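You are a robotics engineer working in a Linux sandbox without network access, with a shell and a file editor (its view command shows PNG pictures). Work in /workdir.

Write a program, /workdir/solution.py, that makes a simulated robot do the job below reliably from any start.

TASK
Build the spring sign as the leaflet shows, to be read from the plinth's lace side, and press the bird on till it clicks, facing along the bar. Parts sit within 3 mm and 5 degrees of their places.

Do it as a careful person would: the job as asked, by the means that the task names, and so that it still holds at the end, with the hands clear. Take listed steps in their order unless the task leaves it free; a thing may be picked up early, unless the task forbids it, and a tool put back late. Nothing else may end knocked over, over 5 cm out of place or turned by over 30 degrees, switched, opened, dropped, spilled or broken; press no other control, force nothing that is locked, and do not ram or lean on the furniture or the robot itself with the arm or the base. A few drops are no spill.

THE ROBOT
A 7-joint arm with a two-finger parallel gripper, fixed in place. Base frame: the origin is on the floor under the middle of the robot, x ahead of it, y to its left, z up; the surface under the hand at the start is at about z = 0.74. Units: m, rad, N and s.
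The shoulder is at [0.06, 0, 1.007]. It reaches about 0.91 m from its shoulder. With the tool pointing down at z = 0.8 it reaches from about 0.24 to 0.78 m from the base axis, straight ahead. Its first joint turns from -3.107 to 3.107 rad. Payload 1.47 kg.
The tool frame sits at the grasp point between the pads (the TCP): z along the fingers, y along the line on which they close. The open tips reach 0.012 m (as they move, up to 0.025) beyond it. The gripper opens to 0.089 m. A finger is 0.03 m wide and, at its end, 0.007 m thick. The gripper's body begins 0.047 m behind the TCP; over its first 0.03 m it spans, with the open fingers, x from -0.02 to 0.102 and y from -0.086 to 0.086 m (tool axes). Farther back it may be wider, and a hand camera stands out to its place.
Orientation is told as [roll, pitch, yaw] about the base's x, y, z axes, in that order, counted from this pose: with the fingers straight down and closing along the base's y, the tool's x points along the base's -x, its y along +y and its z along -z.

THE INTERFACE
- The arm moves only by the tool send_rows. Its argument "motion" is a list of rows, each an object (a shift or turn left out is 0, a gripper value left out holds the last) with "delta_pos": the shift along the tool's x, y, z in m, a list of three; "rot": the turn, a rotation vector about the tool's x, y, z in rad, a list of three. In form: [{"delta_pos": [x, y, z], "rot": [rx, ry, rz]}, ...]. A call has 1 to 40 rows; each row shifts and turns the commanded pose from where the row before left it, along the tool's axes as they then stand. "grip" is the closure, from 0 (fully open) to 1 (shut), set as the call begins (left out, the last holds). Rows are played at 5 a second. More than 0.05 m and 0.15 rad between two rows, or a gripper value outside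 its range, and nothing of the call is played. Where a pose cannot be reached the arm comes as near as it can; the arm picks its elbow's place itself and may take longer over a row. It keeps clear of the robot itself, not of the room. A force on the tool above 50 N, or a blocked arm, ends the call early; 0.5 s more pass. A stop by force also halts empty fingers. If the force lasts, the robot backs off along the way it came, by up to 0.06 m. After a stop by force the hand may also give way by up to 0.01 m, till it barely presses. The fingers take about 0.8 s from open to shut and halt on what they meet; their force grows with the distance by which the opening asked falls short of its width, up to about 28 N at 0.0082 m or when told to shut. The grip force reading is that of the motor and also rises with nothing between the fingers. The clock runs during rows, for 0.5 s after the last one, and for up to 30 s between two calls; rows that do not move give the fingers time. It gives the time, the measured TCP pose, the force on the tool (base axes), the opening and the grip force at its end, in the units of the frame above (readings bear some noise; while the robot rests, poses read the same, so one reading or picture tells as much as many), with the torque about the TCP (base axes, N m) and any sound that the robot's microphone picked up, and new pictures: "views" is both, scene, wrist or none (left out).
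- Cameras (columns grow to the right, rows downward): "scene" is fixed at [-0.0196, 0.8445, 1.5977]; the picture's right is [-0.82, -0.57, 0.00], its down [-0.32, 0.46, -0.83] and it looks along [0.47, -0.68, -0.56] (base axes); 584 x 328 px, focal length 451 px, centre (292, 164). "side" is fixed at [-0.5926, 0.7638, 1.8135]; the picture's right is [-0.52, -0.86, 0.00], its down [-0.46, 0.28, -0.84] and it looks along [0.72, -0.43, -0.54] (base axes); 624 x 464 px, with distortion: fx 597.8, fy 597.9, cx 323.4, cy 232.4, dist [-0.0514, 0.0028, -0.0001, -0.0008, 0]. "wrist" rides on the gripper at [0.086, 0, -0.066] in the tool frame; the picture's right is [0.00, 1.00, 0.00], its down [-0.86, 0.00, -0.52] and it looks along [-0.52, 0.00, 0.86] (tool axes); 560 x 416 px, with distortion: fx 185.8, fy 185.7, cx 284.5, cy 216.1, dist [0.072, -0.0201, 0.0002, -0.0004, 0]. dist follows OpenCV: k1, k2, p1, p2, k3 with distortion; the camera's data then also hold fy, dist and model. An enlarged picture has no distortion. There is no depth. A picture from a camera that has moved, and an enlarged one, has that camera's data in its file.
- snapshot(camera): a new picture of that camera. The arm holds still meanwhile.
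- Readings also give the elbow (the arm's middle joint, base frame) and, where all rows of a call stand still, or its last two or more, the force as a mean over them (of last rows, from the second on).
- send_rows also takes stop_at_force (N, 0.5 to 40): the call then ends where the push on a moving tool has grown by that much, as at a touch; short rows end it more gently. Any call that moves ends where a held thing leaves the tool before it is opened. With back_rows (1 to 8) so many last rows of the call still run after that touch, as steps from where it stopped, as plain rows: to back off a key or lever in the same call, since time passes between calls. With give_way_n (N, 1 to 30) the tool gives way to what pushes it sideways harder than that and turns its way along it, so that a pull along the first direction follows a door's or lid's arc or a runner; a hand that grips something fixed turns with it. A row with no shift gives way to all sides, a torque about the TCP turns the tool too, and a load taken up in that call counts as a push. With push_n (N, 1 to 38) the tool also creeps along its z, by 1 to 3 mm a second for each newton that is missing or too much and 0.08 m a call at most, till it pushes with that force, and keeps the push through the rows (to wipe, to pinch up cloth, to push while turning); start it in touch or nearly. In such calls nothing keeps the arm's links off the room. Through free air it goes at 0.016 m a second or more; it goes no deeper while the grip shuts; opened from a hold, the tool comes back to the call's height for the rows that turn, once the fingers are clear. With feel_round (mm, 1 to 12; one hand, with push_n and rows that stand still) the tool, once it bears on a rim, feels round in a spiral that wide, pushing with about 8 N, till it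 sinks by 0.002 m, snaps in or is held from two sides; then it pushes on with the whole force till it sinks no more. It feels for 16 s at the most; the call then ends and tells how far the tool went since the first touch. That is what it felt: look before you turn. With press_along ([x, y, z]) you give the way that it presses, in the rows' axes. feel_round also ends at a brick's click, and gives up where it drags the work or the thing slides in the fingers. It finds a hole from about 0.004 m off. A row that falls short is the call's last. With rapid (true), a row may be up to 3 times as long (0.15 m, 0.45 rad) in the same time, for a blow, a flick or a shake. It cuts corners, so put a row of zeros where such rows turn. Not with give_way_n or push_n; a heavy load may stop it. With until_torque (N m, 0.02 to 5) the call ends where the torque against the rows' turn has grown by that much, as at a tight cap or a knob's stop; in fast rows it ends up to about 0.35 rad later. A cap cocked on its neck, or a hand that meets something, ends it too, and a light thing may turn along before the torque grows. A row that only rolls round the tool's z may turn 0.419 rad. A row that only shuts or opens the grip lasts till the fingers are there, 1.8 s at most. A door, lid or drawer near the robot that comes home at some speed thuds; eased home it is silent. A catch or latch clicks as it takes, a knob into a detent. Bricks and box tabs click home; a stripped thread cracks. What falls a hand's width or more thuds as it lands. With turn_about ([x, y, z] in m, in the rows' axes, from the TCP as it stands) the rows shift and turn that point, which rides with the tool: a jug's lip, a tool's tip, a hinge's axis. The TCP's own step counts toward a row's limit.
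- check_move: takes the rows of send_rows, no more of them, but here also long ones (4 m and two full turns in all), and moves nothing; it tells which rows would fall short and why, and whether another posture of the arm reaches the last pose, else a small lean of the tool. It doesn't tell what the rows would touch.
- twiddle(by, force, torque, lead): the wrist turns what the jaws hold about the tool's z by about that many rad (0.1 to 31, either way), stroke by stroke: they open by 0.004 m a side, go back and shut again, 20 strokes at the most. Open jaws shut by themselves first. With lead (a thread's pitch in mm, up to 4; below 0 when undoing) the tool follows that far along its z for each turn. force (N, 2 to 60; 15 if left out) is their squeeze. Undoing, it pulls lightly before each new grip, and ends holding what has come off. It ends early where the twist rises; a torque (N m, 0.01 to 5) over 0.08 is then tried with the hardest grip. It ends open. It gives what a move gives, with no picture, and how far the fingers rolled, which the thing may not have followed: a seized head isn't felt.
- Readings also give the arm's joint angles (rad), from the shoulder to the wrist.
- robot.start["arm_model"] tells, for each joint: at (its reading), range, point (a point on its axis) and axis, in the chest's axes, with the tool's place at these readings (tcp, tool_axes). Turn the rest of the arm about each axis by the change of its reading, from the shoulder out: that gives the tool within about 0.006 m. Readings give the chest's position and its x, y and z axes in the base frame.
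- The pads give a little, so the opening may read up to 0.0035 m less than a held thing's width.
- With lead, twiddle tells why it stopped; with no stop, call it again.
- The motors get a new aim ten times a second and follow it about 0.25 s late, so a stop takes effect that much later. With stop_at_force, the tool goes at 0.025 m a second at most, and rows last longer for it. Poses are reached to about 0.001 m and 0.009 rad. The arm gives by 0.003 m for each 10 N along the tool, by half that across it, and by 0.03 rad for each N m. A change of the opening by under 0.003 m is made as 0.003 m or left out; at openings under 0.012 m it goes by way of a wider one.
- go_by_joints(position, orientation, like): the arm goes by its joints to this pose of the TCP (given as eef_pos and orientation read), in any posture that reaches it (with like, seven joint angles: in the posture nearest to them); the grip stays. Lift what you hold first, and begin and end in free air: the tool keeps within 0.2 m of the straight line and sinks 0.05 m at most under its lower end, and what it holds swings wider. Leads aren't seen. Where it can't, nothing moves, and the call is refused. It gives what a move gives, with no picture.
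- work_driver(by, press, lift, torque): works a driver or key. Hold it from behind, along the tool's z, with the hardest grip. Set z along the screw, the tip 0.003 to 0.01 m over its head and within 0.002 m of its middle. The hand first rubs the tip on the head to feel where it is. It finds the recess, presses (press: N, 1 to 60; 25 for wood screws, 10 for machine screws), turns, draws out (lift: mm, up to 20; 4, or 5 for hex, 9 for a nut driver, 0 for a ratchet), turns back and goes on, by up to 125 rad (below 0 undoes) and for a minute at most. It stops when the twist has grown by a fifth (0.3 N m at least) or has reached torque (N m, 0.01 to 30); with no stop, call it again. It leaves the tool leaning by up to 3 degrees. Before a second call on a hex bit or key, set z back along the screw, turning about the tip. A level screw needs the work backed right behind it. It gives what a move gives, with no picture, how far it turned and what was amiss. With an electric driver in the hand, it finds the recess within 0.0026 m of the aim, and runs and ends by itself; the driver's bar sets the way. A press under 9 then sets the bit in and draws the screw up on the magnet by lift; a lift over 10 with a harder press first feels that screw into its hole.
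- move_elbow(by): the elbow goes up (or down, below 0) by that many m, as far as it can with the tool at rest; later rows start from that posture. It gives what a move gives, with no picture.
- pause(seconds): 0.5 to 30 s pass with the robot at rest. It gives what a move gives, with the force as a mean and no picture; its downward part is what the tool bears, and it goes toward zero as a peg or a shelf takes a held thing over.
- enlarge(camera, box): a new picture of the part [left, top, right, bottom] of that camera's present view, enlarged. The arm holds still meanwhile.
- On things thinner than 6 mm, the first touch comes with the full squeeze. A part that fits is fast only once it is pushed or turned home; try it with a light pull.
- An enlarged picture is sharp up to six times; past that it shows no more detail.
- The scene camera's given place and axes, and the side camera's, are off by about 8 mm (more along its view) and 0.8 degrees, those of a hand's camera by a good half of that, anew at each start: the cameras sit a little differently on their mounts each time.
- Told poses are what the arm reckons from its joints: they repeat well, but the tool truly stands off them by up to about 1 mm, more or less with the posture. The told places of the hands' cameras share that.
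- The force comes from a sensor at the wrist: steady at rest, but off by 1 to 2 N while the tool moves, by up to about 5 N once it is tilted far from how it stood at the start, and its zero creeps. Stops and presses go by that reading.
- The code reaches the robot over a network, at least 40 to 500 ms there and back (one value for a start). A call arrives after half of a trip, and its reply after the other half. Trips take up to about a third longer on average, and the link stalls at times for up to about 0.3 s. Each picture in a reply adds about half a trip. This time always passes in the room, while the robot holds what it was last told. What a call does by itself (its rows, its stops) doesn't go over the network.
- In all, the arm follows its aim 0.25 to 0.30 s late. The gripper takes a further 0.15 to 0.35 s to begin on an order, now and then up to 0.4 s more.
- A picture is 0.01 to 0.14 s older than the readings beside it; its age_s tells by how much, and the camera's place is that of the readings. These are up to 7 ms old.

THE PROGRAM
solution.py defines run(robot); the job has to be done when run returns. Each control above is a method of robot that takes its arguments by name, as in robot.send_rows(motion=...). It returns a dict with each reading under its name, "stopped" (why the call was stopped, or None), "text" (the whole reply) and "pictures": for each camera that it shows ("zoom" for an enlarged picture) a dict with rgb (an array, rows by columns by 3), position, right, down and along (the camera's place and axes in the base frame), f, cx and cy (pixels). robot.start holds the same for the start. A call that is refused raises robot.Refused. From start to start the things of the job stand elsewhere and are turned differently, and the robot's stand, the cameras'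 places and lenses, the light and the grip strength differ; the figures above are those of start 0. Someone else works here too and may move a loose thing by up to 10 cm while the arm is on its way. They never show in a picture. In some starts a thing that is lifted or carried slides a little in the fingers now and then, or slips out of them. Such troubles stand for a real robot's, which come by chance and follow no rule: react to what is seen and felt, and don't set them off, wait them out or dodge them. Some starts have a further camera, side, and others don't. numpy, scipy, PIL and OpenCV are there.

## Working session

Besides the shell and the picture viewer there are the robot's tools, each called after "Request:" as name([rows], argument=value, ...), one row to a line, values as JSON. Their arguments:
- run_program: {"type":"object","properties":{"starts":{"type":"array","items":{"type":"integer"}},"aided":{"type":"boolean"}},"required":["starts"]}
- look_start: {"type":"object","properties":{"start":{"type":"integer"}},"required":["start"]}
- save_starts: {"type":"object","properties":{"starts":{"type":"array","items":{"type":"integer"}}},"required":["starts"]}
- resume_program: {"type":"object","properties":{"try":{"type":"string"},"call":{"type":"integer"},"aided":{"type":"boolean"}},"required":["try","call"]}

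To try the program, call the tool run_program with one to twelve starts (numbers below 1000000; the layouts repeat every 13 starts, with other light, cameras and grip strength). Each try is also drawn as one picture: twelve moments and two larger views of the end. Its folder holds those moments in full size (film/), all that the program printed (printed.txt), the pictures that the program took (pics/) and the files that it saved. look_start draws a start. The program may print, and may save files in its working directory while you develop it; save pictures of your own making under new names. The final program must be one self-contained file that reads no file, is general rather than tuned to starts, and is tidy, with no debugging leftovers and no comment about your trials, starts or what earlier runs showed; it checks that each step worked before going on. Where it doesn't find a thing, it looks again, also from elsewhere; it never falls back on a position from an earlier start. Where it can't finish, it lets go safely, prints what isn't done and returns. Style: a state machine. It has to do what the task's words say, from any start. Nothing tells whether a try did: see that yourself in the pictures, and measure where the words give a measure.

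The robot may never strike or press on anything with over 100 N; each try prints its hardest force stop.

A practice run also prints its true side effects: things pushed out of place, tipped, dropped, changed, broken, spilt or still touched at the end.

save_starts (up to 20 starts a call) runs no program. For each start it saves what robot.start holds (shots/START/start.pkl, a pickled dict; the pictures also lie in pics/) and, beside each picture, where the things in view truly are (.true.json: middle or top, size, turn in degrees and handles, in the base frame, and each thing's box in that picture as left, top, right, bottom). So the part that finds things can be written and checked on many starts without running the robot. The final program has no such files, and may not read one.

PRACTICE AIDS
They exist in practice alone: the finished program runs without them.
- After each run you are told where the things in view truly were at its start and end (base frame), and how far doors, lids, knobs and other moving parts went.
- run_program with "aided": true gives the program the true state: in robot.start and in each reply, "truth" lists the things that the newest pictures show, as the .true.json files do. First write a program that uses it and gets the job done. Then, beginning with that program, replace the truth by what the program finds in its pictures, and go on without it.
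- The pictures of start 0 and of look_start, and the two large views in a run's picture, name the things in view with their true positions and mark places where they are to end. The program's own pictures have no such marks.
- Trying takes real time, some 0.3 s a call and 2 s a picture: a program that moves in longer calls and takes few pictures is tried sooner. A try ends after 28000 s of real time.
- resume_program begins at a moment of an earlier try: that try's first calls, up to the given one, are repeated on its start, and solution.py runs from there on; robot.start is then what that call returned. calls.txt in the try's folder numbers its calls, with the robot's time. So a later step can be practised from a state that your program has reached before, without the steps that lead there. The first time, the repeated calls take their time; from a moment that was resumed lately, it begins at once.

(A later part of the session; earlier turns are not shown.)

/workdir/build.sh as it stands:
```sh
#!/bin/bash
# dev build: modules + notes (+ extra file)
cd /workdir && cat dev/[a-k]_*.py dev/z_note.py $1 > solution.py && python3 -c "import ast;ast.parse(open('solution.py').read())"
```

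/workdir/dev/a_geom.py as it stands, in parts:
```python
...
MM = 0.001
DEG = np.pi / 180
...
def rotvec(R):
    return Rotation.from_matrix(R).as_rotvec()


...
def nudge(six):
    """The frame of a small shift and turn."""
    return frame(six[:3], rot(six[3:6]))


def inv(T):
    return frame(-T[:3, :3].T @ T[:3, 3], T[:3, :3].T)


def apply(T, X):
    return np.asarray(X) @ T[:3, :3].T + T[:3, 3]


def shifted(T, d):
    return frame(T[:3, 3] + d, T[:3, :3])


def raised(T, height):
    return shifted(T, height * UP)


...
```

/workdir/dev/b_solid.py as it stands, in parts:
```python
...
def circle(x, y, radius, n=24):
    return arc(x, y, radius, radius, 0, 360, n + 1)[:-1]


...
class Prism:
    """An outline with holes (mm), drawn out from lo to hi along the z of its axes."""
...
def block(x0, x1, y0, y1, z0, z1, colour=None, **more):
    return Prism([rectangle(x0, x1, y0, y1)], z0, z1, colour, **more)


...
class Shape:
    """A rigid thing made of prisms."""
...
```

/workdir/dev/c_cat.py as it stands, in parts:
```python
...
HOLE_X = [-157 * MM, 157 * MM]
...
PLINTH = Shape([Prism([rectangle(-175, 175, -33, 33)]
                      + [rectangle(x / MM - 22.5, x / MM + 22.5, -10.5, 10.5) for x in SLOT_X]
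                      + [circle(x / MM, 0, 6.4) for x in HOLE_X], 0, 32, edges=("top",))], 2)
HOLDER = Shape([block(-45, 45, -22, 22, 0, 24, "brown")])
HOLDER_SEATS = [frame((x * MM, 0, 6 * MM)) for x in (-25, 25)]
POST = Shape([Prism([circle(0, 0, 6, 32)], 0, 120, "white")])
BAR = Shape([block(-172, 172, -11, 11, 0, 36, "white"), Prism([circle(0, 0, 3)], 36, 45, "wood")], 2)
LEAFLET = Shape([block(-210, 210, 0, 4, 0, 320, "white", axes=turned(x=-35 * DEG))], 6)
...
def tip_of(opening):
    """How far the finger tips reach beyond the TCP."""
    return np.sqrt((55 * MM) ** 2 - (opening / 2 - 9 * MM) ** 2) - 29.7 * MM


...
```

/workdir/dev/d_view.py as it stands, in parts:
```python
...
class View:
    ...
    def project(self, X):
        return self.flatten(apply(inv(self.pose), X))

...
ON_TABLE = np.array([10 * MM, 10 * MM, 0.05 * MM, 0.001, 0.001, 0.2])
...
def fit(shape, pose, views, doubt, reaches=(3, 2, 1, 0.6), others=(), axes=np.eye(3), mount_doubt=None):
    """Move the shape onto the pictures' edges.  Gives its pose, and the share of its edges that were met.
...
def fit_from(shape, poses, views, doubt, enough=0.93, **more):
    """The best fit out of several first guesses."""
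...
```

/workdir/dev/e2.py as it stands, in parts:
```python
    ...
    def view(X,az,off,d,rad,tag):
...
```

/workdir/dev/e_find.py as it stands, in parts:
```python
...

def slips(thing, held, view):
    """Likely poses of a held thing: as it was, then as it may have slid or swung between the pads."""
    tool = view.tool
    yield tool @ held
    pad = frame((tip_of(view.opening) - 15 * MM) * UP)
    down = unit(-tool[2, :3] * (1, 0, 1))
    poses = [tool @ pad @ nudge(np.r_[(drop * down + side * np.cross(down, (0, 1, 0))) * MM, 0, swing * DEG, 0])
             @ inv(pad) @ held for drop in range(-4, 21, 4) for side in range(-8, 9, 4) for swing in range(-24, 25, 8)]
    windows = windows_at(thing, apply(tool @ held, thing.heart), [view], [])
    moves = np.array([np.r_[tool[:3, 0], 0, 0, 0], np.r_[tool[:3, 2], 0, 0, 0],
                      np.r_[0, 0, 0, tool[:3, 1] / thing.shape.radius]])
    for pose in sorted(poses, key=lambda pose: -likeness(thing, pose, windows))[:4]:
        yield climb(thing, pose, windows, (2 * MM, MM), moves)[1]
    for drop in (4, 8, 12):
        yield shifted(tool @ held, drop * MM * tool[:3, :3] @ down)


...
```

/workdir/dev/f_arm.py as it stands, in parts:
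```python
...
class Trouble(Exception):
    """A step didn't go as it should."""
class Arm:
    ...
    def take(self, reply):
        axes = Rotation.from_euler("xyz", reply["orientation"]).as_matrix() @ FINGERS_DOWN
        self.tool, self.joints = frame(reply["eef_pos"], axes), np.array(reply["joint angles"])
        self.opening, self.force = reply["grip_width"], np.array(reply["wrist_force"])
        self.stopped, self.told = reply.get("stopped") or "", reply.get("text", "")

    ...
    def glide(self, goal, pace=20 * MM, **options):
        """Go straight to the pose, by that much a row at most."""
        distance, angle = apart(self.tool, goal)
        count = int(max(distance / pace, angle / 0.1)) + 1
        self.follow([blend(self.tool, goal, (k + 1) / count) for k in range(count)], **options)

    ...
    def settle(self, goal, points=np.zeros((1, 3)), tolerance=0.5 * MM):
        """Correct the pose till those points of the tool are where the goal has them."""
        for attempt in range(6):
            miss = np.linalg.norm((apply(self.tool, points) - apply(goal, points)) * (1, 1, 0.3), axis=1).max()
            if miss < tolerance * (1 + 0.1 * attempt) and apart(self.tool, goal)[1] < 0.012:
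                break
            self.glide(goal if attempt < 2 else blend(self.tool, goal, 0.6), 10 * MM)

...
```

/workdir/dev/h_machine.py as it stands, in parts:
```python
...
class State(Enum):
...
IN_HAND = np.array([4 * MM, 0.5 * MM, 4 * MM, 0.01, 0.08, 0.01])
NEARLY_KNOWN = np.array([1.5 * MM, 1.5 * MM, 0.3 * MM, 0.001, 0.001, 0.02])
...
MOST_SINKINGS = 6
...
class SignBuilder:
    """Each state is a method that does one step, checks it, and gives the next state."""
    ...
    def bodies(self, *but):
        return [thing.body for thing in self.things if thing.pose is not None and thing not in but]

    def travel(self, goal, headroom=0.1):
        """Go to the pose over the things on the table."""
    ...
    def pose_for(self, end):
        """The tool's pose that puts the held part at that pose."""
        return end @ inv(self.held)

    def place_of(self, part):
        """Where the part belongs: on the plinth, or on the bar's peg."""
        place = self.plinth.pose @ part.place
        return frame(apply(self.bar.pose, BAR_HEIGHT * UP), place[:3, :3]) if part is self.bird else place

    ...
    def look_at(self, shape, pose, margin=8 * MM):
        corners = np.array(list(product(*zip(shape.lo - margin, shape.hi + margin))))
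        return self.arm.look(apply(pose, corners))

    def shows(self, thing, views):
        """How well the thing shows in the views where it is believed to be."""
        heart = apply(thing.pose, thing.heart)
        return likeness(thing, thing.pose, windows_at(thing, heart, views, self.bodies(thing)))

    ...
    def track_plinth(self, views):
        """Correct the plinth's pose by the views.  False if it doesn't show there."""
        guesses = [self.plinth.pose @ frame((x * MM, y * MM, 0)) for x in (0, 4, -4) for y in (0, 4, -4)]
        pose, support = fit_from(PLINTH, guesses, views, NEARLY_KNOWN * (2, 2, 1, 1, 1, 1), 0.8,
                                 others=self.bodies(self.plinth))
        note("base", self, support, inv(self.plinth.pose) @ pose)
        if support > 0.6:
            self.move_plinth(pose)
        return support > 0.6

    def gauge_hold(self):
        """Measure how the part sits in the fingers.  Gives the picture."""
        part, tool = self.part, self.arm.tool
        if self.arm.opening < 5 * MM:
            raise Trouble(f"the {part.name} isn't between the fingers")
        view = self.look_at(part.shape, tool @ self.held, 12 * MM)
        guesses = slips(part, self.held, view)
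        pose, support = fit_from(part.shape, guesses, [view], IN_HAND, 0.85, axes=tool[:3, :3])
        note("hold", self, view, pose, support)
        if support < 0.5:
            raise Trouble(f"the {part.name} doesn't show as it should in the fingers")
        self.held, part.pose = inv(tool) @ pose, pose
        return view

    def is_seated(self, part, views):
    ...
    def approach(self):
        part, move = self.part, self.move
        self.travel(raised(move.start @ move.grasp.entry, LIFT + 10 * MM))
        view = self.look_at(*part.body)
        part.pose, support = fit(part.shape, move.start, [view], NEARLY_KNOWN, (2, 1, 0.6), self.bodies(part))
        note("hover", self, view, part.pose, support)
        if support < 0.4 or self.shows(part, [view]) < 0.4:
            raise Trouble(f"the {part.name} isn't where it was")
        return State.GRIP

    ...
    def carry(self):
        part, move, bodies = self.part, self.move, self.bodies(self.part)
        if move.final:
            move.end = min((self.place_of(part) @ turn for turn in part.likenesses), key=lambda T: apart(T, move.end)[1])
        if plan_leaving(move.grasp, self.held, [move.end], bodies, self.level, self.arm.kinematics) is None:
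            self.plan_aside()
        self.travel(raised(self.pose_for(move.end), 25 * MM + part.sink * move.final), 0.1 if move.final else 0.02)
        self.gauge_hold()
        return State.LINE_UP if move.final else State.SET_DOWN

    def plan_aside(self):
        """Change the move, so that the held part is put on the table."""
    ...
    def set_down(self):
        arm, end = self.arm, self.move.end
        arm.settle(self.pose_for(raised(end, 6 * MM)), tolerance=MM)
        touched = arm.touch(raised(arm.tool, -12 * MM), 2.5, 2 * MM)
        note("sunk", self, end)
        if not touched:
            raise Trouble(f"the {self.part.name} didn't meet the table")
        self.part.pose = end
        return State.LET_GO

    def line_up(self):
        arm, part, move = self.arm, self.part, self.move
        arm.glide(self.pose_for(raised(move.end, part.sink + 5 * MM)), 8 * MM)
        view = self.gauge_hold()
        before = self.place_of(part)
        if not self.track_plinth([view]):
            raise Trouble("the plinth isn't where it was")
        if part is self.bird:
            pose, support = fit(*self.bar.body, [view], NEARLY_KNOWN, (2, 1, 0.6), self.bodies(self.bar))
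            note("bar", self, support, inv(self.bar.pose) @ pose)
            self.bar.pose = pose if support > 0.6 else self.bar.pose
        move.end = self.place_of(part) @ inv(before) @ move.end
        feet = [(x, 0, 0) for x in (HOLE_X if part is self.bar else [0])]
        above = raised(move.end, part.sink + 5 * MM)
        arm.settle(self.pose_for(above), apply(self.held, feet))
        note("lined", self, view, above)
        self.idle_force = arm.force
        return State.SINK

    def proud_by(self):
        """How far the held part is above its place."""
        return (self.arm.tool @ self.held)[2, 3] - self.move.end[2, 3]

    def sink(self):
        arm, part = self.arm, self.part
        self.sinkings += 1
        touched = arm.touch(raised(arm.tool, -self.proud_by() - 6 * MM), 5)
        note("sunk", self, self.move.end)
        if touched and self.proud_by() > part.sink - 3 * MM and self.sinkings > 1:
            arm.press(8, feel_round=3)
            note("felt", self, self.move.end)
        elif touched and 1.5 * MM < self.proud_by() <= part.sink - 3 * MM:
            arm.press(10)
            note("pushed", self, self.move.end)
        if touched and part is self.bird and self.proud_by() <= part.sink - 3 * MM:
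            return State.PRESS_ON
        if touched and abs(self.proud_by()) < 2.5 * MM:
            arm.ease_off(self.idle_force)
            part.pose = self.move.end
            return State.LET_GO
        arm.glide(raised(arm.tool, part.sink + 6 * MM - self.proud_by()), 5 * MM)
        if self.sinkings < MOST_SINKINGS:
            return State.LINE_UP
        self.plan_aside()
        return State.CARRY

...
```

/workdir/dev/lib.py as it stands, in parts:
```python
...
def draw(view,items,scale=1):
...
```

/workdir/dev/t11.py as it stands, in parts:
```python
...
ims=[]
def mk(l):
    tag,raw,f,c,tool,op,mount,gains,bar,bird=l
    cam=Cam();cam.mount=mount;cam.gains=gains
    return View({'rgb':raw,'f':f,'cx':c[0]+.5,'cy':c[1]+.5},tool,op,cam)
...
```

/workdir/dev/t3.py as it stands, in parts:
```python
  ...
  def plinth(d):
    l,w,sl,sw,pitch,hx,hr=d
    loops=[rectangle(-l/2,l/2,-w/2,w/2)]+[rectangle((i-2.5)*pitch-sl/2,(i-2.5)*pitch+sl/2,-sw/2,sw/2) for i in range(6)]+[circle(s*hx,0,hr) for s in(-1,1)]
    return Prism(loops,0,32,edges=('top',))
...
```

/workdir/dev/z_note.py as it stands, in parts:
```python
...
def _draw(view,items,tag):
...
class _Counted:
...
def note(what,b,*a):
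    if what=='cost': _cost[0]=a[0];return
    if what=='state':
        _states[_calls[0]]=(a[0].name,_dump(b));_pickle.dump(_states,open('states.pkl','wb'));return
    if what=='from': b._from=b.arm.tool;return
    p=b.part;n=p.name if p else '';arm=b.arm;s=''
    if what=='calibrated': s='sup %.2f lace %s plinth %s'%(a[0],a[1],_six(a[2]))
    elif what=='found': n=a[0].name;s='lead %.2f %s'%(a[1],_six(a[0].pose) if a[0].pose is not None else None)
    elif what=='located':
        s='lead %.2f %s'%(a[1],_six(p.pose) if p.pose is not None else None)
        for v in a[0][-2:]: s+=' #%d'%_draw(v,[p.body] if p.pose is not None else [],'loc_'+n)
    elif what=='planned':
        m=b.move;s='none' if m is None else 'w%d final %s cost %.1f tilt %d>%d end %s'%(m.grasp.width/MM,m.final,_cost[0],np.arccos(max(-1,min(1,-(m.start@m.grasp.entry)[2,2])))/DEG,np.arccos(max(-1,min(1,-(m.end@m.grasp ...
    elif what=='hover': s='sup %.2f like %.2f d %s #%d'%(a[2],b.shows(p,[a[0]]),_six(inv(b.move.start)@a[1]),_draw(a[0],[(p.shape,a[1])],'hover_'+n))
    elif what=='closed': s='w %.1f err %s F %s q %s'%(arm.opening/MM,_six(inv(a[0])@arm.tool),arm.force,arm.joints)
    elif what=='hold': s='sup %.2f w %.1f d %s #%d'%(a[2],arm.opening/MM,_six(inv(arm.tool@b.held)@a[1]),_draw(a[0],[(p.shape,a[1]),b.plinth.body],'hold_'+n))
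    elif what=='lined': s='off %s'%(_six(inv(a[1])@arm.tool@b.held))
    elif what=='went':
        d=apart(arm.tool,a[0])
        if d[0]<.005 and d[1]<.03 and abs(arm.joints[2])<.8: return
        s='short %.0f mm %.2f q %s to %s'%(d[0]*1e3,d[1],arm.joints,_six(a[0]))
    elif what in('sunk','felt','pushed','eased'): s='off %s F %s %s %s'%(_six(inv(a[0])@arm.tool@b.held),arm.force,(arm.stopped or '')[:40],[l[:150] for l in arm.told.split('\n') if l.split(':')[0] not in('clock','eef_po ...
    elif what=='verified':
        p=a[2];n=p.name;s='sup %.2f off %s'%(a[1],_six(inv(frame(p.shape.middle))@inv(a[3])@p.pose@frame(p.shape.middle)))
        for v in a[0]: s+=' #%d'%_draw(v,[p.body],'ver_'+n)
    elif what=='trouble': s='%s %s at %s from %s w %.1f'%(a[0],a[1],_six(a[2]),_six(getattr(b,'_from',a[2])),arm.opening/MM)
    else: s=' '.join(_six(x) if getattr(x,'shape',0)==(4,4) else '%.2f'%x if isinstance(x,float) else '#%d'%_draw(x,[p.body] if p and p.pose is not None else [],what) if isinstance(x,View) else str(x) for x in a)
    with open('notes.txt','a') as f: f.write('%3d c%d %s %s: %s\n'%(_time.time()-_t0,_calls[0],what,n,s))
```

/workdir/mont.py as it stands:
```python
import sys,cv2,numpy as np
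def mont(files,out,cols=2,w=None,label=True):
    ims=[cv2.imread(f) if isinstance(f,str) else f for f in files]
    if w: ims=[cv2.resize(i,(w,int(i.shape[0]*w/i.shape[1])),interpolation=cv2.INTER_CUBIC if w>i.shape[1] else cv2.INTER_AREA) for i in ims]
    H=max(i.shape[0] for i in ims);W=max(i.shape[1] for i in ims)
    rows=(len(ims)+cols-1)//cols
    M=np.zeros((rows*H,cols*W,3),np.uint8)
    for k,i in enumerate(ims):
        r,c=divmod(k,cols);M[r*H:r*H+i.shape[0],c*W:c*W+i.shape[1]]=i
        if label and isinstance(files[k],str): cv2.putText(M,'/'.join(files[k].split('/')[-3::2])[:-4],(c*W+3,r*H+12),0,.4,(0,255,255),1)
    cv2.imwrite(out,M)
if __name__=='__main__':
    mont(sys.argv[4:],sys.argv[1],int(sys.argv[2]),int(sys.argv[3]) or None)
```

```bash
cd /workdir && cat > dev/t12.py <<'EOF'
exec(open('/workdir/dev/lib.py').read())
T0,L=pickle.load(open('runs/014_start3/L.pkl','rb'))
for n in('x','y','z','yaw'):
    A=[l for l in L if l[0]==n]
    D=np.array([np.r_[(inv(T0)@l[1])[:3,3]*1e3,rotvec((inv(T0)@l[1])[:3,:3])*1e3] for l in A])
    print(n)
    for k in range(6): print('  ',' '.join('%4.1f'%v for v in D[:,k]))
    if n in('x','yaw'):
        Q=np.array([l[2] for l in A])*1e3
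        for k in range(7): print(' q',k+1,' '.join('%d'%round(v) for v in Q[:,k]-Q[0,k]))
EOF
OMP_NUM_THREADS=1 python3 dev/t12.py
```

```text
x
    0.1  0.1  0.0  1.6  1.5  1.5  1.5  1.5  1.5  2.4  2.2  2.2  3.0  2.9  2.9  2.9  3.0  2.9  3.0  3.0  2.9  2.3  2.4  1.3
    0.0 -0.1 -0.1 -0.3 -0.3 -0.3 -0.3 -0.3 -0.3  0.5  0.5  0.5 -0.4 -0.4 -0.4 -0.4 -0.4 -0.4 -0.4 -0.4 -0.4  0.3  0.5 -0.4
    0.7  0.7  0.7  0.7  0.7  0.7  0.7  0.7  0.7  0.7  0.7  0.7  0.5  0.5  0.5  0.5  0.5  0.5  0.5  0.5  0.5  0.5  0.6  0.6
   -3.0 -3.0 -3.0 -4.0 -4.0 -4.0 -4.0 -4.0 -4.0 -3.0 -4.0 -4.0 -3.0 -4.0 -4.0 -4.0 -4.0 -4.0 -4.0 -4.0 -4.0 -4.0 -4.0 -4.0
   -0.0 -0.0 -0.0 -0.0 -0.0 -0.0 -0.0 -0.0 -0.0 -0.0 -0.0 -0.0 -0.0 -0.0 -0.0 -0.0 -0.0 -0.0 -0.0 -0.0 -0.0 -0.0 -0.0 -0.0
    1.8  1.8  1.8  3.8  1.8  1.8  1.8  1.8  1.8  2.8  1.8  1.8  3.8  1.8  1.8  1.8  1.8  1.8  1.8  1.8  1.8  1.8  1.8  1.8
 q 1 0 0 0 -2 -2 -2 -2 -2 -2 -4 -4 -4 -6 -4 -4 -4 -4 -4 -4 -4 -4 -2 -4 -2
 q 2 0 0 0 2 2 2 2 2 2 0 0 0 4 4 4 4 4 4 4 4 4 0 0 2
 q 3 0 0 0 0 0 0 0 0 0 0 0 0 0 0 0 0 0 0 0 0 0 0 0 0
 q 4 0 0 0 -2 -2 -2 -2 -2 -2 2 2 2 -4 -4 -4 -4 -4 -4 -4 -4 -4 2 0 -2
 q 5 0 0 0 2 2 2 2 2 2 0 0 0 2 2 2 2 2 2 2 2 2 0 0 2
 q 6 0 0 0 2 2 2 2 2 2 0 0 0 2 2 2 2 2 2 2 2 2 0 0 2
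 q 7 0 0 0 -2 -2 -2 -2 -2 -2 -4 -4 -4 -5 -5 -5 -5 -5 -5 -5 -5 -5 -4 -4 -2
y
    1.5  1.5  2.6  2.4  1.6  1.7  1.7  1.7  1.7  1.7  1.8  1.8  1.8  1.8  1.8  1.8  1.8  1.8  1.8  1.8  1.8  1.8  1.7  1.8
   -0.3 -0.3  0.5  0.6  1.1  1.1  1.1  1.1  1.1  1.1  2.6  2.6  2.6  2.6  2.6  2.6  2.6  2.6  2.6  2.6  2.6  2.6  1.2  1.3
    0.6  0.6  0.7  0.7  0.5  0.5  0.5  0.5  0.5  0.5  0.8  0.8  0.8  0.8  0.8  0.8  0.8  0.8  0.8  0.8  0.8  0.8  0.5  0.6
   -4.0 -4.0 -3.0 -4.0 -4.0 -4.0 -4.0 -4.0 -4.0 -4.0 -4.0 -4.0 -4.0 -4.0 -4.0 -4.0 -4.0 -4.0 -4.0 -4.0 -4.0 -4.0 -4.0 -4.0
   -0.0 -0.0 -0.0 -0.0 -0.0 -0.0 -0.0 -0.0 -0.0 -0.0 -0.0 -0.0 -0.0 -0.0 -0.0 -0.0 -0.0 -0.0 -0.0 -0.0 -0.0 -0.0 -0.0 -0.0
    1.8  1.8  3.8  1.8  1.8  1.8  1.8  1.8  1.8  1.8  1.8  1.8  1.8  1.8  1.8  1.8  1.8  1.8  1.8  1.8  1.8  1.8  1.8  1.8
z
    1.8  1.6  1.6  1.7  1.8  1.8  1.5  1.5  1.7  1.6  1.8  1.8  1.8  1.6  1.5  1.9  1.9  1.9  1.7  1.7  1.7  1.8  1.8  1.8
    1.2  1.2  1.1  1.3  1.4  1.4  1.2  1.2  1.1  1.3  1.2  1.3  1.3  1.3  1.5  1.4  1.4  1.4  1.4  1.4  1.3  1.3  1.3  1.4
    1.7  2.6  3.7  4.6  5.9  7.0  7.7  8.8  9.7 10.8 11.7 12.9 13.7 14.8 15.8 16.8 15.8 14.9 13.9 12.9 11.6 10.8  9.8  8.6
   -4.0 -4.0 -4.0 -4.0 -4.0 -4.0 -4.0 -4.0 -4.0 -4.0 -4.0 -4.0 -4.0 -4.0 -4.0 -4.0 -4.0 -4.0 -4.0 -4.0 -4.0 -4.0 -4.0 -4.0
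   -0.0 -0.0 -0.0 -0.0 -0.0 -0.0 -0.0 -0.0 -0.0 -0.0 -0.0 -0.0 -0.0 -0.0 -0.0 -0.0 -0.0 -0.0 -0.0 -0.0 -0.0 -0.0 -0.0 -0.0
    1.8  1.8  1.8  1.8  1.8  1.8  1.8  1.8  1.8  1.8  1.8  1.8  1.8  1.8  1.8  1.8  1.8  1.8  1.8  1.8  1.8  1.8  1.8  1.8
yaw
    1.8  1.8  1.8  1.7  1.8  1.7  1.7  1.7  1.7  1.8  1.7  1.7  1.7  1.7  1.7  1.7  1.7  1.7  1.7  1.7  1.7  1.7  1.7  1.8
    1.5  1.4  1.4  1.3  1.4  1.3  1.3  1.3  1.4  1.5  1.4  1.4  1.4  1.4  1.4  1.4  1.4  1.4  1.4  1.4  1.4  1.4  1.4  1.5
    8.7  8.6  8.6  8.6  8.6  8.6  8.6  8.6  8.6  8.6  8.6  8.6  8.6  8.6  8.6  8.6  8.6  8.6  8.6  8.6  8.6  8.6  8.6  8.6
   -4.0 -4.0 -4.0 -4.0 -4.0 -4.0 -3.0 -3.0 -3.0 -3.0 -3.0 -3.0 -3.0 -3.0 -3.0 -3.0 -3.0 -3.0 -3.0 -3.0 -3.0 -3.0 -3.0 -3.0
   -0.0 -0.0 -0.0 -0.0 -0.0 -0.0 -0.0 -0.0 -0.0 -0.0 -0.0 -0.0 -0.0 -0.0 -0.0 -0.0 -0.0 -0.0 -0.0 -0.0 -0.0 -0.0 -0.0 -0.0
    1.8  1.8  1.8  1.8  1.8 12.8 10.8 10.8 10.8 10.8 20.8 19.8 19.8 19.8 19.8 19.8 19.8 19.8 19.8 19.8 19.8 19.8 19.8 10.8
 q 1 0 0 0 0 0 2 2 2 2 2 4 4 4 4 4 4 4 4 4 4 4 4 4 2
 q 2 0 0 0 0 0 0 0 0 0 0 0 0 0 0 0 0 0 0 0 0 0 0 0 0
 q 3 0 0 0 0 0 -2 -2 -2 -2 -2 -3 -3 -3 -3 -3 -3 -3 -3 -3 -3 -3 -3 -3 -2
 q 4 0 0 0 0 0 0 0 0 0 0 0 0 0 0 0 0 0 0 0 0 0 0 0 0
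 q 5 0 0 0 0 0 2 2 2 2 2 2 2 2 2 2 2 2 2 2 2 2 2 2 2
 q 6 0 0 0 0 0 0 0 0 0 0 0 0 0 0 0 0 0 0 0 0 0 0 0 0
 q 7 0 0 0 0 0 9 7 7 7 7 16 16 16 16 16 16 16 16 16 16 16 16 16 7
```

```bash
cd /workdir && cat > dev/t13.py <<'EOF'
exec(open('/workdir/dev/t11.py').read().split('for l in L:')[0])
D={l[0]:l for l in L};ims=[]
for top in (44,45,46):
    B=Shape([block(-172,172,-11,11,0,36,"white"),Prism([circle(0,0,3)],36.2,top-1,"wood",edges=("side","bottom")),Prism([circle(0,0,2)],top-.1,top,"wood",edges=("top",))],2)
    for tags,dbt in ((['peg_hover'],ON_TABLE*(.3,.3,1,1,1,.01)),(['peg_held','held'],np.array([4*MM,.5*MM,4*MM,.01,.08,.01]))):
        V=[mk(D[t]) for t in tags];p0=D[tags[0]][8]
        p,s=fit(B,p0,V,dbt,(3,2,1,.6,.3),axes=p0[:3,:3]);print(top,tags,round(s,2),(inv(p0)@p)[:3,3]*1e3,rotvec((inv(p0)@p)[:3,:3])/DEG,'in tool',(inv(V[0].tool)@p)[:3,3]*1e3)
        im=draw(V[0],[(B,p)],3);u=V[0].project(apply(p,(0,0,.04)))*3;h=210 if 'held' in tags else 130
        ims.append(cv2.resize(im[int(u[1])-h:int(u[1])+h,int(u[0])-h:int(u[0])+h],(400,400)))
mont(ims[::2]+ims[1::2],'v/a.png',3)
EOF
OMP_NUM_THREADS=1 python3 dev/t13.py
```

```text
44 ['peg_hover'] 0.73 [ 1.491 -0.146 -0.01 ] [ 0.006  0.003 -0.019] in tool [-1.318  0.8   99.584]
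44 ['peg_held', 'held'] 0.76 [2.696 0.127 0.001] [ 0.288 -0.032 -0.005] in tool [-3.543  0.793 39.27 ]
45 ['peg_hover'] 0.96 [ 0.722 -0.146 -0.008] [ 0.001  0.008 -0.017] in tool [-0.549  0.798 99.584]
45 ['peg_held', 'held'] 0.95 [1.227 0.016 0.011] [ 0.097 -0.    -0.006] in tool [-2.074  0.678 39.258]
46 ['peg_hover'] 0.99 [ 0.504 -0.148 -0.014] [ 0.003 -0.001 -0.017] in tool [-0.331  0.795 99.59 ]
46 ['peg_held', 'held'] 0.79 [ 0.193 -0.111 -0.114] [-0.128 -0.051 -0.012] in tool [-1.04   0.549 39.381]
```

View /workdir/v/a.png

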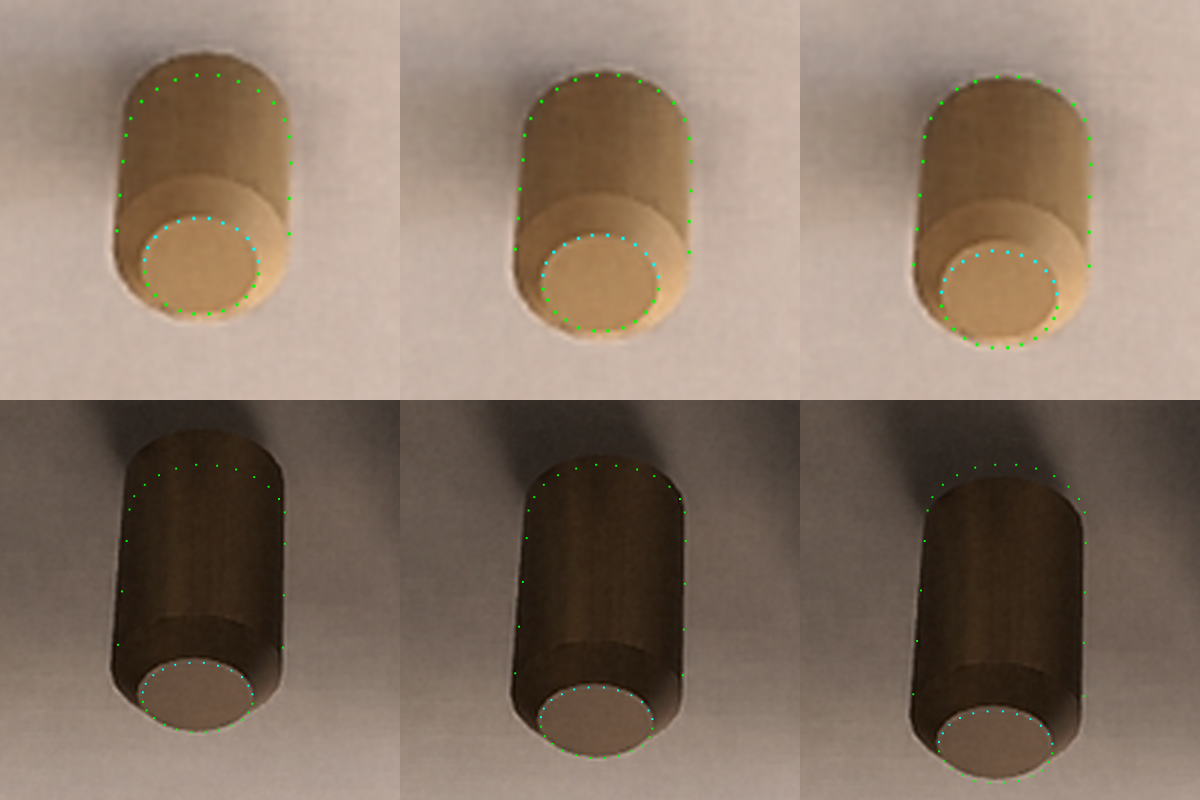

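```bash
cd /workdir && python3 - <<'EOF'
p='dev/c_cat.py';s=open(p).read()
s=s.replace('''BAR = Shape([block(-172, 172, -11, 11, 0, 36, "white"), Prism([circle(0, 0, 3)], 36, 45, "wood")], 2)''',
'''PEG = Shape([Prism([circle(0, 0, 3)], 36.2, 43, "wood"), Prism([circle(0, 0, 2)], 44.8, 45, "wood", edges=("top",))])
BAR = Shape([block(-172, 172, -11, 11, 0, 36, "white"), *PEG.prisms], 2)''')
s=s.replace('''HOLDER = Shape''','''PLINTH_AND_POSTS = Shape(PLINTH.prisms + [Prism([circle(x / MM, 0, 6, 32)], 32, 136) for x in HOLE_X], 2)
HOLDER = Shape''')
open(p,'w').write(s)

p='dev/f_arm.py';s=open(p).read()
s=s.replace('''        self.opening, self.force = reply["grip_width"], np.array(reply["wrist_force"])
''','''        self.opening = reply["grip_width"]
        self.force, self.torque = np.array(reply["wrist_force"]), np.array(reply["wrist_torque"])
''')
open(p,'w').write(s)

p='dev/h_machine.py';s=open(p).read()
s=s.replace('''        pose, support = fit_from(PLINTH, guesses, views, NEARLY_KNOWN * (2, 2, 1, 1, 1, 1), 0.8,
                                 others=self.bodies(self.plinth))
''','''        posts = self.posts if all(post.fitted for post in self.posts) else []
        pose, support = fit_from(PLINTH_AND_POSTS if posts else PLINTH, guesses, views,
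                                 NEARLY_KNOWN * (2, 2, 1, 1, 1, 1), 0.8, others=self.bodies(self.plinth, *posts))
''')
s=s.replace('''        """Measure how the part sits in the fingers.  Gives the picture."""''','''        """Measure how the part sits in the fingers.  Gives the pictures."""''')
s=s.replace('''        view = self.look_at(part.shape, tool @ self.held, 12 * MM)
        guesses = slips(part, self.held, view)
        pose, support = fit_from(part.shape, guesses, [view], IN_HAND, 0.85, axes=tool[:3, :3])
        note("hold", self, view, pose, support)
''','''        views = self.look_closely(part, tool @ self.held, 12 * MM)
        pose, support = fit_from(part.shape, slips(part, self.held, views), views, IN_HAND, 0.85, axes=tool[:3, :3])
        note("hold", self, views[-1], pose, support)
''')
s=s.replace('''        self.held, part.pose = inv(tool) @ pose, pose
        return view
''','''        self.held, part.pose = inv(tool) @ pose, pose
        return views
''')
s=s.replace('''    def shows(self, thing, views):''','''    def look_closely(self, part, pose, margin=8 * MM):
        """An enlarged picture of the part at that pose and, for the bar, one of its peg."""
        return [self.look_at(shape, pose, margin) for shape in [part.shape] + [PEG] * (part is self.bar)]

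    def shows(self, thing, views):''')
s=s.replace('''        view = self.look_at(*part.body)
        part.pose, support = fit(part.shape, move.start, [view], NEARLY_KNOWN, (2, 1, 0.6), self.bodies(part))
        note("hover", self, view, part.pose, support)
        if support < 0.4 or self.shows(part, [view]) < 0.4:
''','''        views = self.look_closely(part, move.start)
        part.pose, support = fit(part.shape, move.start, views, NEARLY_KNOWN, others=self.bodies(part))
        note("hover", self, views[0], part.pose, support)
        if support < 0.4 or self.shows(part, views[:1]) < 0.4:
''')
s=s.replace('''        self.travel(raised(self.pose_for(move.end), 25 * MM + part.sink * move.final), 0.1 if move.final else 0.02)
        self.gauge_hold()
        return State.LINE_UP if move.final else State.SET_DOWN
''','''        self.travel(self.pose_for(self.lookout()), 0.1 if move.final else 0.02)
        return State.LINE_UP if move.final else State.SET_DOWN

    def lookout(self):
        """Where the held part waits over its goal, so that the camera sees both."""
        part, move = self.part, self.move
        above = raised(move.end, 25 * MM + part.sink * move.final)
        if part is self.bar and move.final:
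            return shifted(above, 50 * MM * (above @ inv(self.held))[:3, 0] - 80 * MM * self.plinth.pose[:3, 1])
        return above
''')
s=s.replace('''        arm, end = self.arm, self.move.end
        arm.settle(''','''        arm, end = self.arm, self.move.end
        self.gauge_hold()
        arm.settle(''')
a=s.index('    def line_up(self):');b=s.index('    def proud_by(self):')
s=s[:a]+'''    def line_up(self):
        arm, part, move = self.arm, self.part, self.move
        views, before = self.gauge_hold(), self.place_of(part)
        if part is self.bird:
            self.track_bar()
        elif not self.track_plinth(views[:1]):
            raise Trouble("the plinth isn't where it was")
        move.end = self.place_of(part) @ inv(before) @ move.end
        if part is self.bar:
            arm.glide(self.pose_for(raised(move.end, part.sink + 25 * MM)))
        above = raised(move.end, part.sink + 4 * MM)
        arm.settle(self.pose_for(above), self.held[None, :3, 3])
        note("lined", self, views[0], above)
        self.idle_force = arm.force
        return State.SINK

    def track_bar(self):
        views = self.look_closely(*[self.bar, self.bar.pose])
        pose, support = fit(*self.bar.body, views, NEARLY_KNOWN * (2, 2, 2, 1, 1, 1), others=self.bodies(self.bar))
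        note("bar", self, support, inv(self.bar.pose) @ pose)
        note("pic", self, views[1], (BAR, pose))
        if support < 0.6:
            raise Trouble("the bar isn't where it was")
        self.bar.pose = pose

'''+s[b:]
s=s.replace("self.look_closely(*[self.bar, self.bar.pose])","self.look_closely(self.bar, self.bar.pose)")
s=s.replace('''        arm.glide(raised(arm.tool, part.sink + 6 * MM - self.proud_by()), 5 * MM)
        if self.sinkings < MOST_SINKINGS:
            return State.LINE_UP
        self.plan_aside()
''','''        arm.glide(raised(arm.tool, part.sink + 25 * MM - self.proud_by()), 5 * MM)
        if self.sinkings >= MOST_SINKINGS:
            self.plan_aside()
''')
open(p,'w').write(s)

p='dev/e_find.py';s=open(p).read()
s=s.replace("def slips(thing, held, view):","def slips(thing, held, views):").replace("    tool = view.tool\n    yield","    tool = views[0].tool\n    yield").replace("tip_of(view.opening) - 15","tip_of(views[0].opening) - 15").replace("thing.heart), [view], [])","thing.heart), views[:1], [])")
open(p,'w').write(s)
p='dev/z_note.py';s=open(p).read()
s=s.replace("    elif what=='trouble'","    elif what=='pic': s='#%d'%_draw(a[0],a[1:],'pic_'+n)\n    elif what=='trouble'")
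s=s.replace("'chest axes')","'chest axes','joints allow a turn about the tool\\'s z of')")
open(p,'w').write(s)
EOF
cat > dev/x5.py <<'EOF'
def until(b,state,stop):
    while state not in stop:
        state=getattr(b,state.name.lower())()
    return state
def run(robot):
    b=SignBuilder(_Counted(robot));arm=b.arm
    b.parts=b.parts[6:];b.bar_has_room=True
    st=until(b,State.SURVEY,[State.SINK])
    while b.part is not b.bar: st=until(b,b.sink(),[State.SINK])
    end=b.move.end;rng=np.random.default_rng(0);L=[]
    rim=raised(end,b.bar.sink)
    for k in range(45):
        o=rng.uniform(-2.2,2.2,2)*MM*(k>0);yaw=rng.uniform(-.005,.005)*(k>0)
        P=rim@nudge((o[0],o[1],0,0,0,yaw))
        arm.glide(b.pose_for(raised(P,3*MM)),5*MM);F0,T0=arm.force,arm.torque
        rec=[]
        for d in (0,1.5,3,4.5):
            arm.glide(b.pose_for(raised(P,-d*MM)),2*MM)
            B=inv(rim)@arm.tool@b.held
            F=(arm.force-F0)[2];t=(arm.torque-T0)@rim[:3,1]
            rec.append((apply(B,[(x,0,0) for x in HOLE_X])*1e3-[(x*1e3,0,0) for x in HOLE_X],F,t))
            if abs(t)>.15 or F>3: break
        L.append(rec)
        arm.glide(raised(arm.tool,(d+3)*MM),4*MM)
    _pickle.dump(L,open('L.pkl','wb'))
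    arm.glide(raised(arm.tool,.03));b.gauge_hold()
EOF
./build.sh dev/x5.py
```

```text
(no output)
```

Request:
run_program(starts=[8,1])

```text
start 8: the program crashed; ended at 151 s after 85 calls; force stops 0; side effects: sg post1 is still touched; picture: runs/015_start8/film.png
truly, at the start (base frame, m): pink letter middle [0.855, -0.228, 0.782], turned 65.0 degrees; yellow letter middle [0.812, 0.355, 0.782], turned 130.0 degrees; teal letter middle [0.533, -0.15, 0.782], turned -135.0 degrees; wooden tulip middle [0.421, -0.026, 0.783], turned 103.0 degrees; purple letter middle [0.478, -0.08, 0.782], turned -67.0 degrees; blue letter middle [0.478, 0.201, 0.782], turned 52.0 degrees; sign post middle [0.689, 0.293, 0.806], turned -82.0 degrees; sign post middle [0.696, 0.244, 0.806], turned -82.0 degrees; hello bar middle [0.752, -0.052, 0.762], turned -85.0 degrees; wooden bird middle [0.488, -0.22, 0.749], turned -176.0 degrees; sign plinth middle [0.637, 0.005, 0.756], turned -79.0 degrees
truly, at the end (base frame, m): pink letter middle [0.855, -0.228, 0.782], turned 65.0 degrees; yellow letter middle [0.812, 0.355, 0.782], turned 130.0 degrees; teal letter middle [0.533, -0.15, 0.782], turned -135.0 degrees; wooden tulip middle [0.421, -0.026, 0.783], turned 103.0 degrees; purple letter middle [0.478, -0.08, 0.782], turned -67.0 degrees; blue letter middle [0.478, 0.201, 0.782], turned 52.0 degrees; sign post middle [0.689, 0.293, 0.806], turned -82.0 degrees; sign post middle [0.608, 0.158, 0.856], turned 129.0 degrees; hello bar middle [0.752, -0.052, 0.762], turned -85.0 degrees; wooden bird middle [0.488, -0.22, 0.749], turned -176.0 degrees; post holder middle [0.692, 0.268, 0.752], turned -82.0 degrees; sign plinth middle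 [0.637, 0.005, 0.756], turned -79.0 degrees; spring sign leaflet middle [0.924, 0.06, 0.873], turned -76.0 degrees
Traceback (most recent call last):
  File "solution.py", line 1870, in run
    while b.part is not b.bar: st=until(b,b.sink(),[State.SINK])
                                          ~~~~~~^^
  File "solution.py", line 1742, in sink
    self.plan_aside()
    ~~~~~~~~~~~~~~~^^
  File "solution.py", line 1680, in plan_aside
    raise Trouble(f"no room to put the {part.name} down")
<run_path>.Trouble: no room to put the left post down

start 1: the program ran to its end; ended at 381 s after 322 calls; force stops 0; side effects: sg header is still touched; picture: runs/015_start1/film.png
truly, at the start (base frame, m): pink letter middle [0.506, -0.208, 0.782], turned -110.0 degrees; yellow letter middle [0.424, 0.042, 0.782], turned -44.0 degrees; teal letter middle [0.608, -0.35, 0.782], turned 102.0 degrees; wooden tulip middle [0.568, 0.366, 0.783], turned 129.0 degrees; purple letter middle [0.721, -0.316, 0.782], turned -111.0 degrees; blue letter middle [0.551, 0.139, 0.782], turned 9.0 degrees; sign post middle [0.523, 0.265, 0.806], turned -96.0 degrees; sign post middle [0.518, 0.216, 0.806], turned -96.0 degrees; hello bar middle [0.747, -0.071, 0.762], turned -85.0 degrees; wooden bird middle [0.529, -0.416, 0.749], turned 50.0 degrees; post holder middle [0.521, 0.241, 0.752], turned -96.0 degrees
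truly, at the end (base frame, m): pink letter middle [0.506, -0.208, 0.782], turned -110.0 degrees; yellow letter middle [0.424, 0.042, 0.782], turned -44.0 degrees; teal letter middle [0.608, -0.35, 0.782], turned 102.0 degrees; wooden tulip middle [0.568, 0.366, 0.783], turned 129.0 degrees; purple letter middle [0.721, -0.316, 0.782], turned -111.0 degrees; blue letter middle [0.551, 0.139, 0.782], turned 9.0 degrees; sign post middle [0.668, -0.22, 0.816], turned 101.0 degrees; sign post middle [0.607, 0.088, 0.816], turned 102.0 degrees; hello bar middle [0.637, -0.066, 0.927], turned -79.0 degrees; wooden bird middle [0.529, -0.416, 0.749], turned 50.0 degrees; sign plinth middle [0.637, -0.066, 0.756], turned -79.0 degrees; spring sign leaflet middle [0.917, 0.026, 0.873], turned -81.0 degrees; post holder middle [0.521, 0.241, 0.752], turned -96.0 degrees
```

```bash
cd /workdir && cat > dev/t14.py <<'EOF'
import pickle,sys,numpy as np
for r in sys.argv[1:]:
    L=pickle.load(open(r+'/L.pkl','rb'));print(r)
    for rec in sorted(L,key=lambda rec:np.hypot(*rec[0][0][:,:2].mean(0))):
        e=rec[min(1,len(rec)-1)][0];l=rec[-1]
        print('A %4.1f %4.1f B %4.1f %4.1f | z %4.1f %4.1f |'%(e[0,0],e[0,1],e[1,0],e[1,1],l[0][0,2],l[0][1,2]),' '.join('%.1f/%.2f'%(x[1],x[2]) for x in rec))
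EOF
python3 dev/t14.py runs/015_start8; grep ' bar' runs/015_start8/notes.txt runs/015_start1/notes.txt | grep -v went | cut -c16-150
```

```text
/notes.txt: 19 c25 found bar: lead 0.67 (753.7 -52.5 740.4 | 0.0 0.1 -84.7)
/notes.txt: 18 c25 found bar: lead 0.67 (747.4 -69.9 739.9 | 0.0 -0.0 -85.2)
/notes.txt: 64 c87 located bar: lead 0.75 (747.2 -70.3 739.9 | 0.1 -0.0 -85.2) #15 #16
/notes.txt: 64 c87 planned bar: w22 final True cost 0.0 tilt 0>0 end (636.9 -65.3 862.0 | 0.0 0.0 -78.7)
/notes.txt: 66 c91 hover bar: sup 0.99 like 0.83 d (0.3 0.0 0.1 | -0.0 0.0 -0.0) #17
/notes.txt: 68 c99 closed bar: w 22.1 err (-0.3 -0.1 0.1 | -0.0 -0.1 -0.3) F [-0.1  0.   0.1] q [-0.3  1.   0.3  1.  -0.3  1.1 -1.6]
/notes.txt: 70 c102 hold bar: sup 0.90 w 22.1 d (0.4 -0.0 -0.6 | 0.1 -0.1 0.3) #18
/notes.txt: 72 c105 hold bar: sup 0.91 w 22.1 d (-0.1 -0.0 0.0 | -0.1 0.1 0.0) #19
/notes.txt: 72 c105 base bar: 0.92 (0.1 1.1 0.2 | 0.0 -0.0 0.0)
/notes.txt: 73 c109 lined bar: off (-0.5 0.2 0.1 | 0.1 0.3 0.4)
/notes.txt:160 c322 hold bar: sup 0.90 w 22.1 d (-0.0 0.1 -4.0 | 0.1 -0.4 0.1) #20Traceback (most recent call last):
  File "/workdir/dev/t14.py", line 3, in <module>
    L=pickle.load(open(r+'/L.pkl','rb'));print(r)
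                  ~~~~^^^^^^^^^^^^^^^^^
FileNotFoundError: [Errno 2] No such file or directory: 'runs/015_start8/L.pkl'
```

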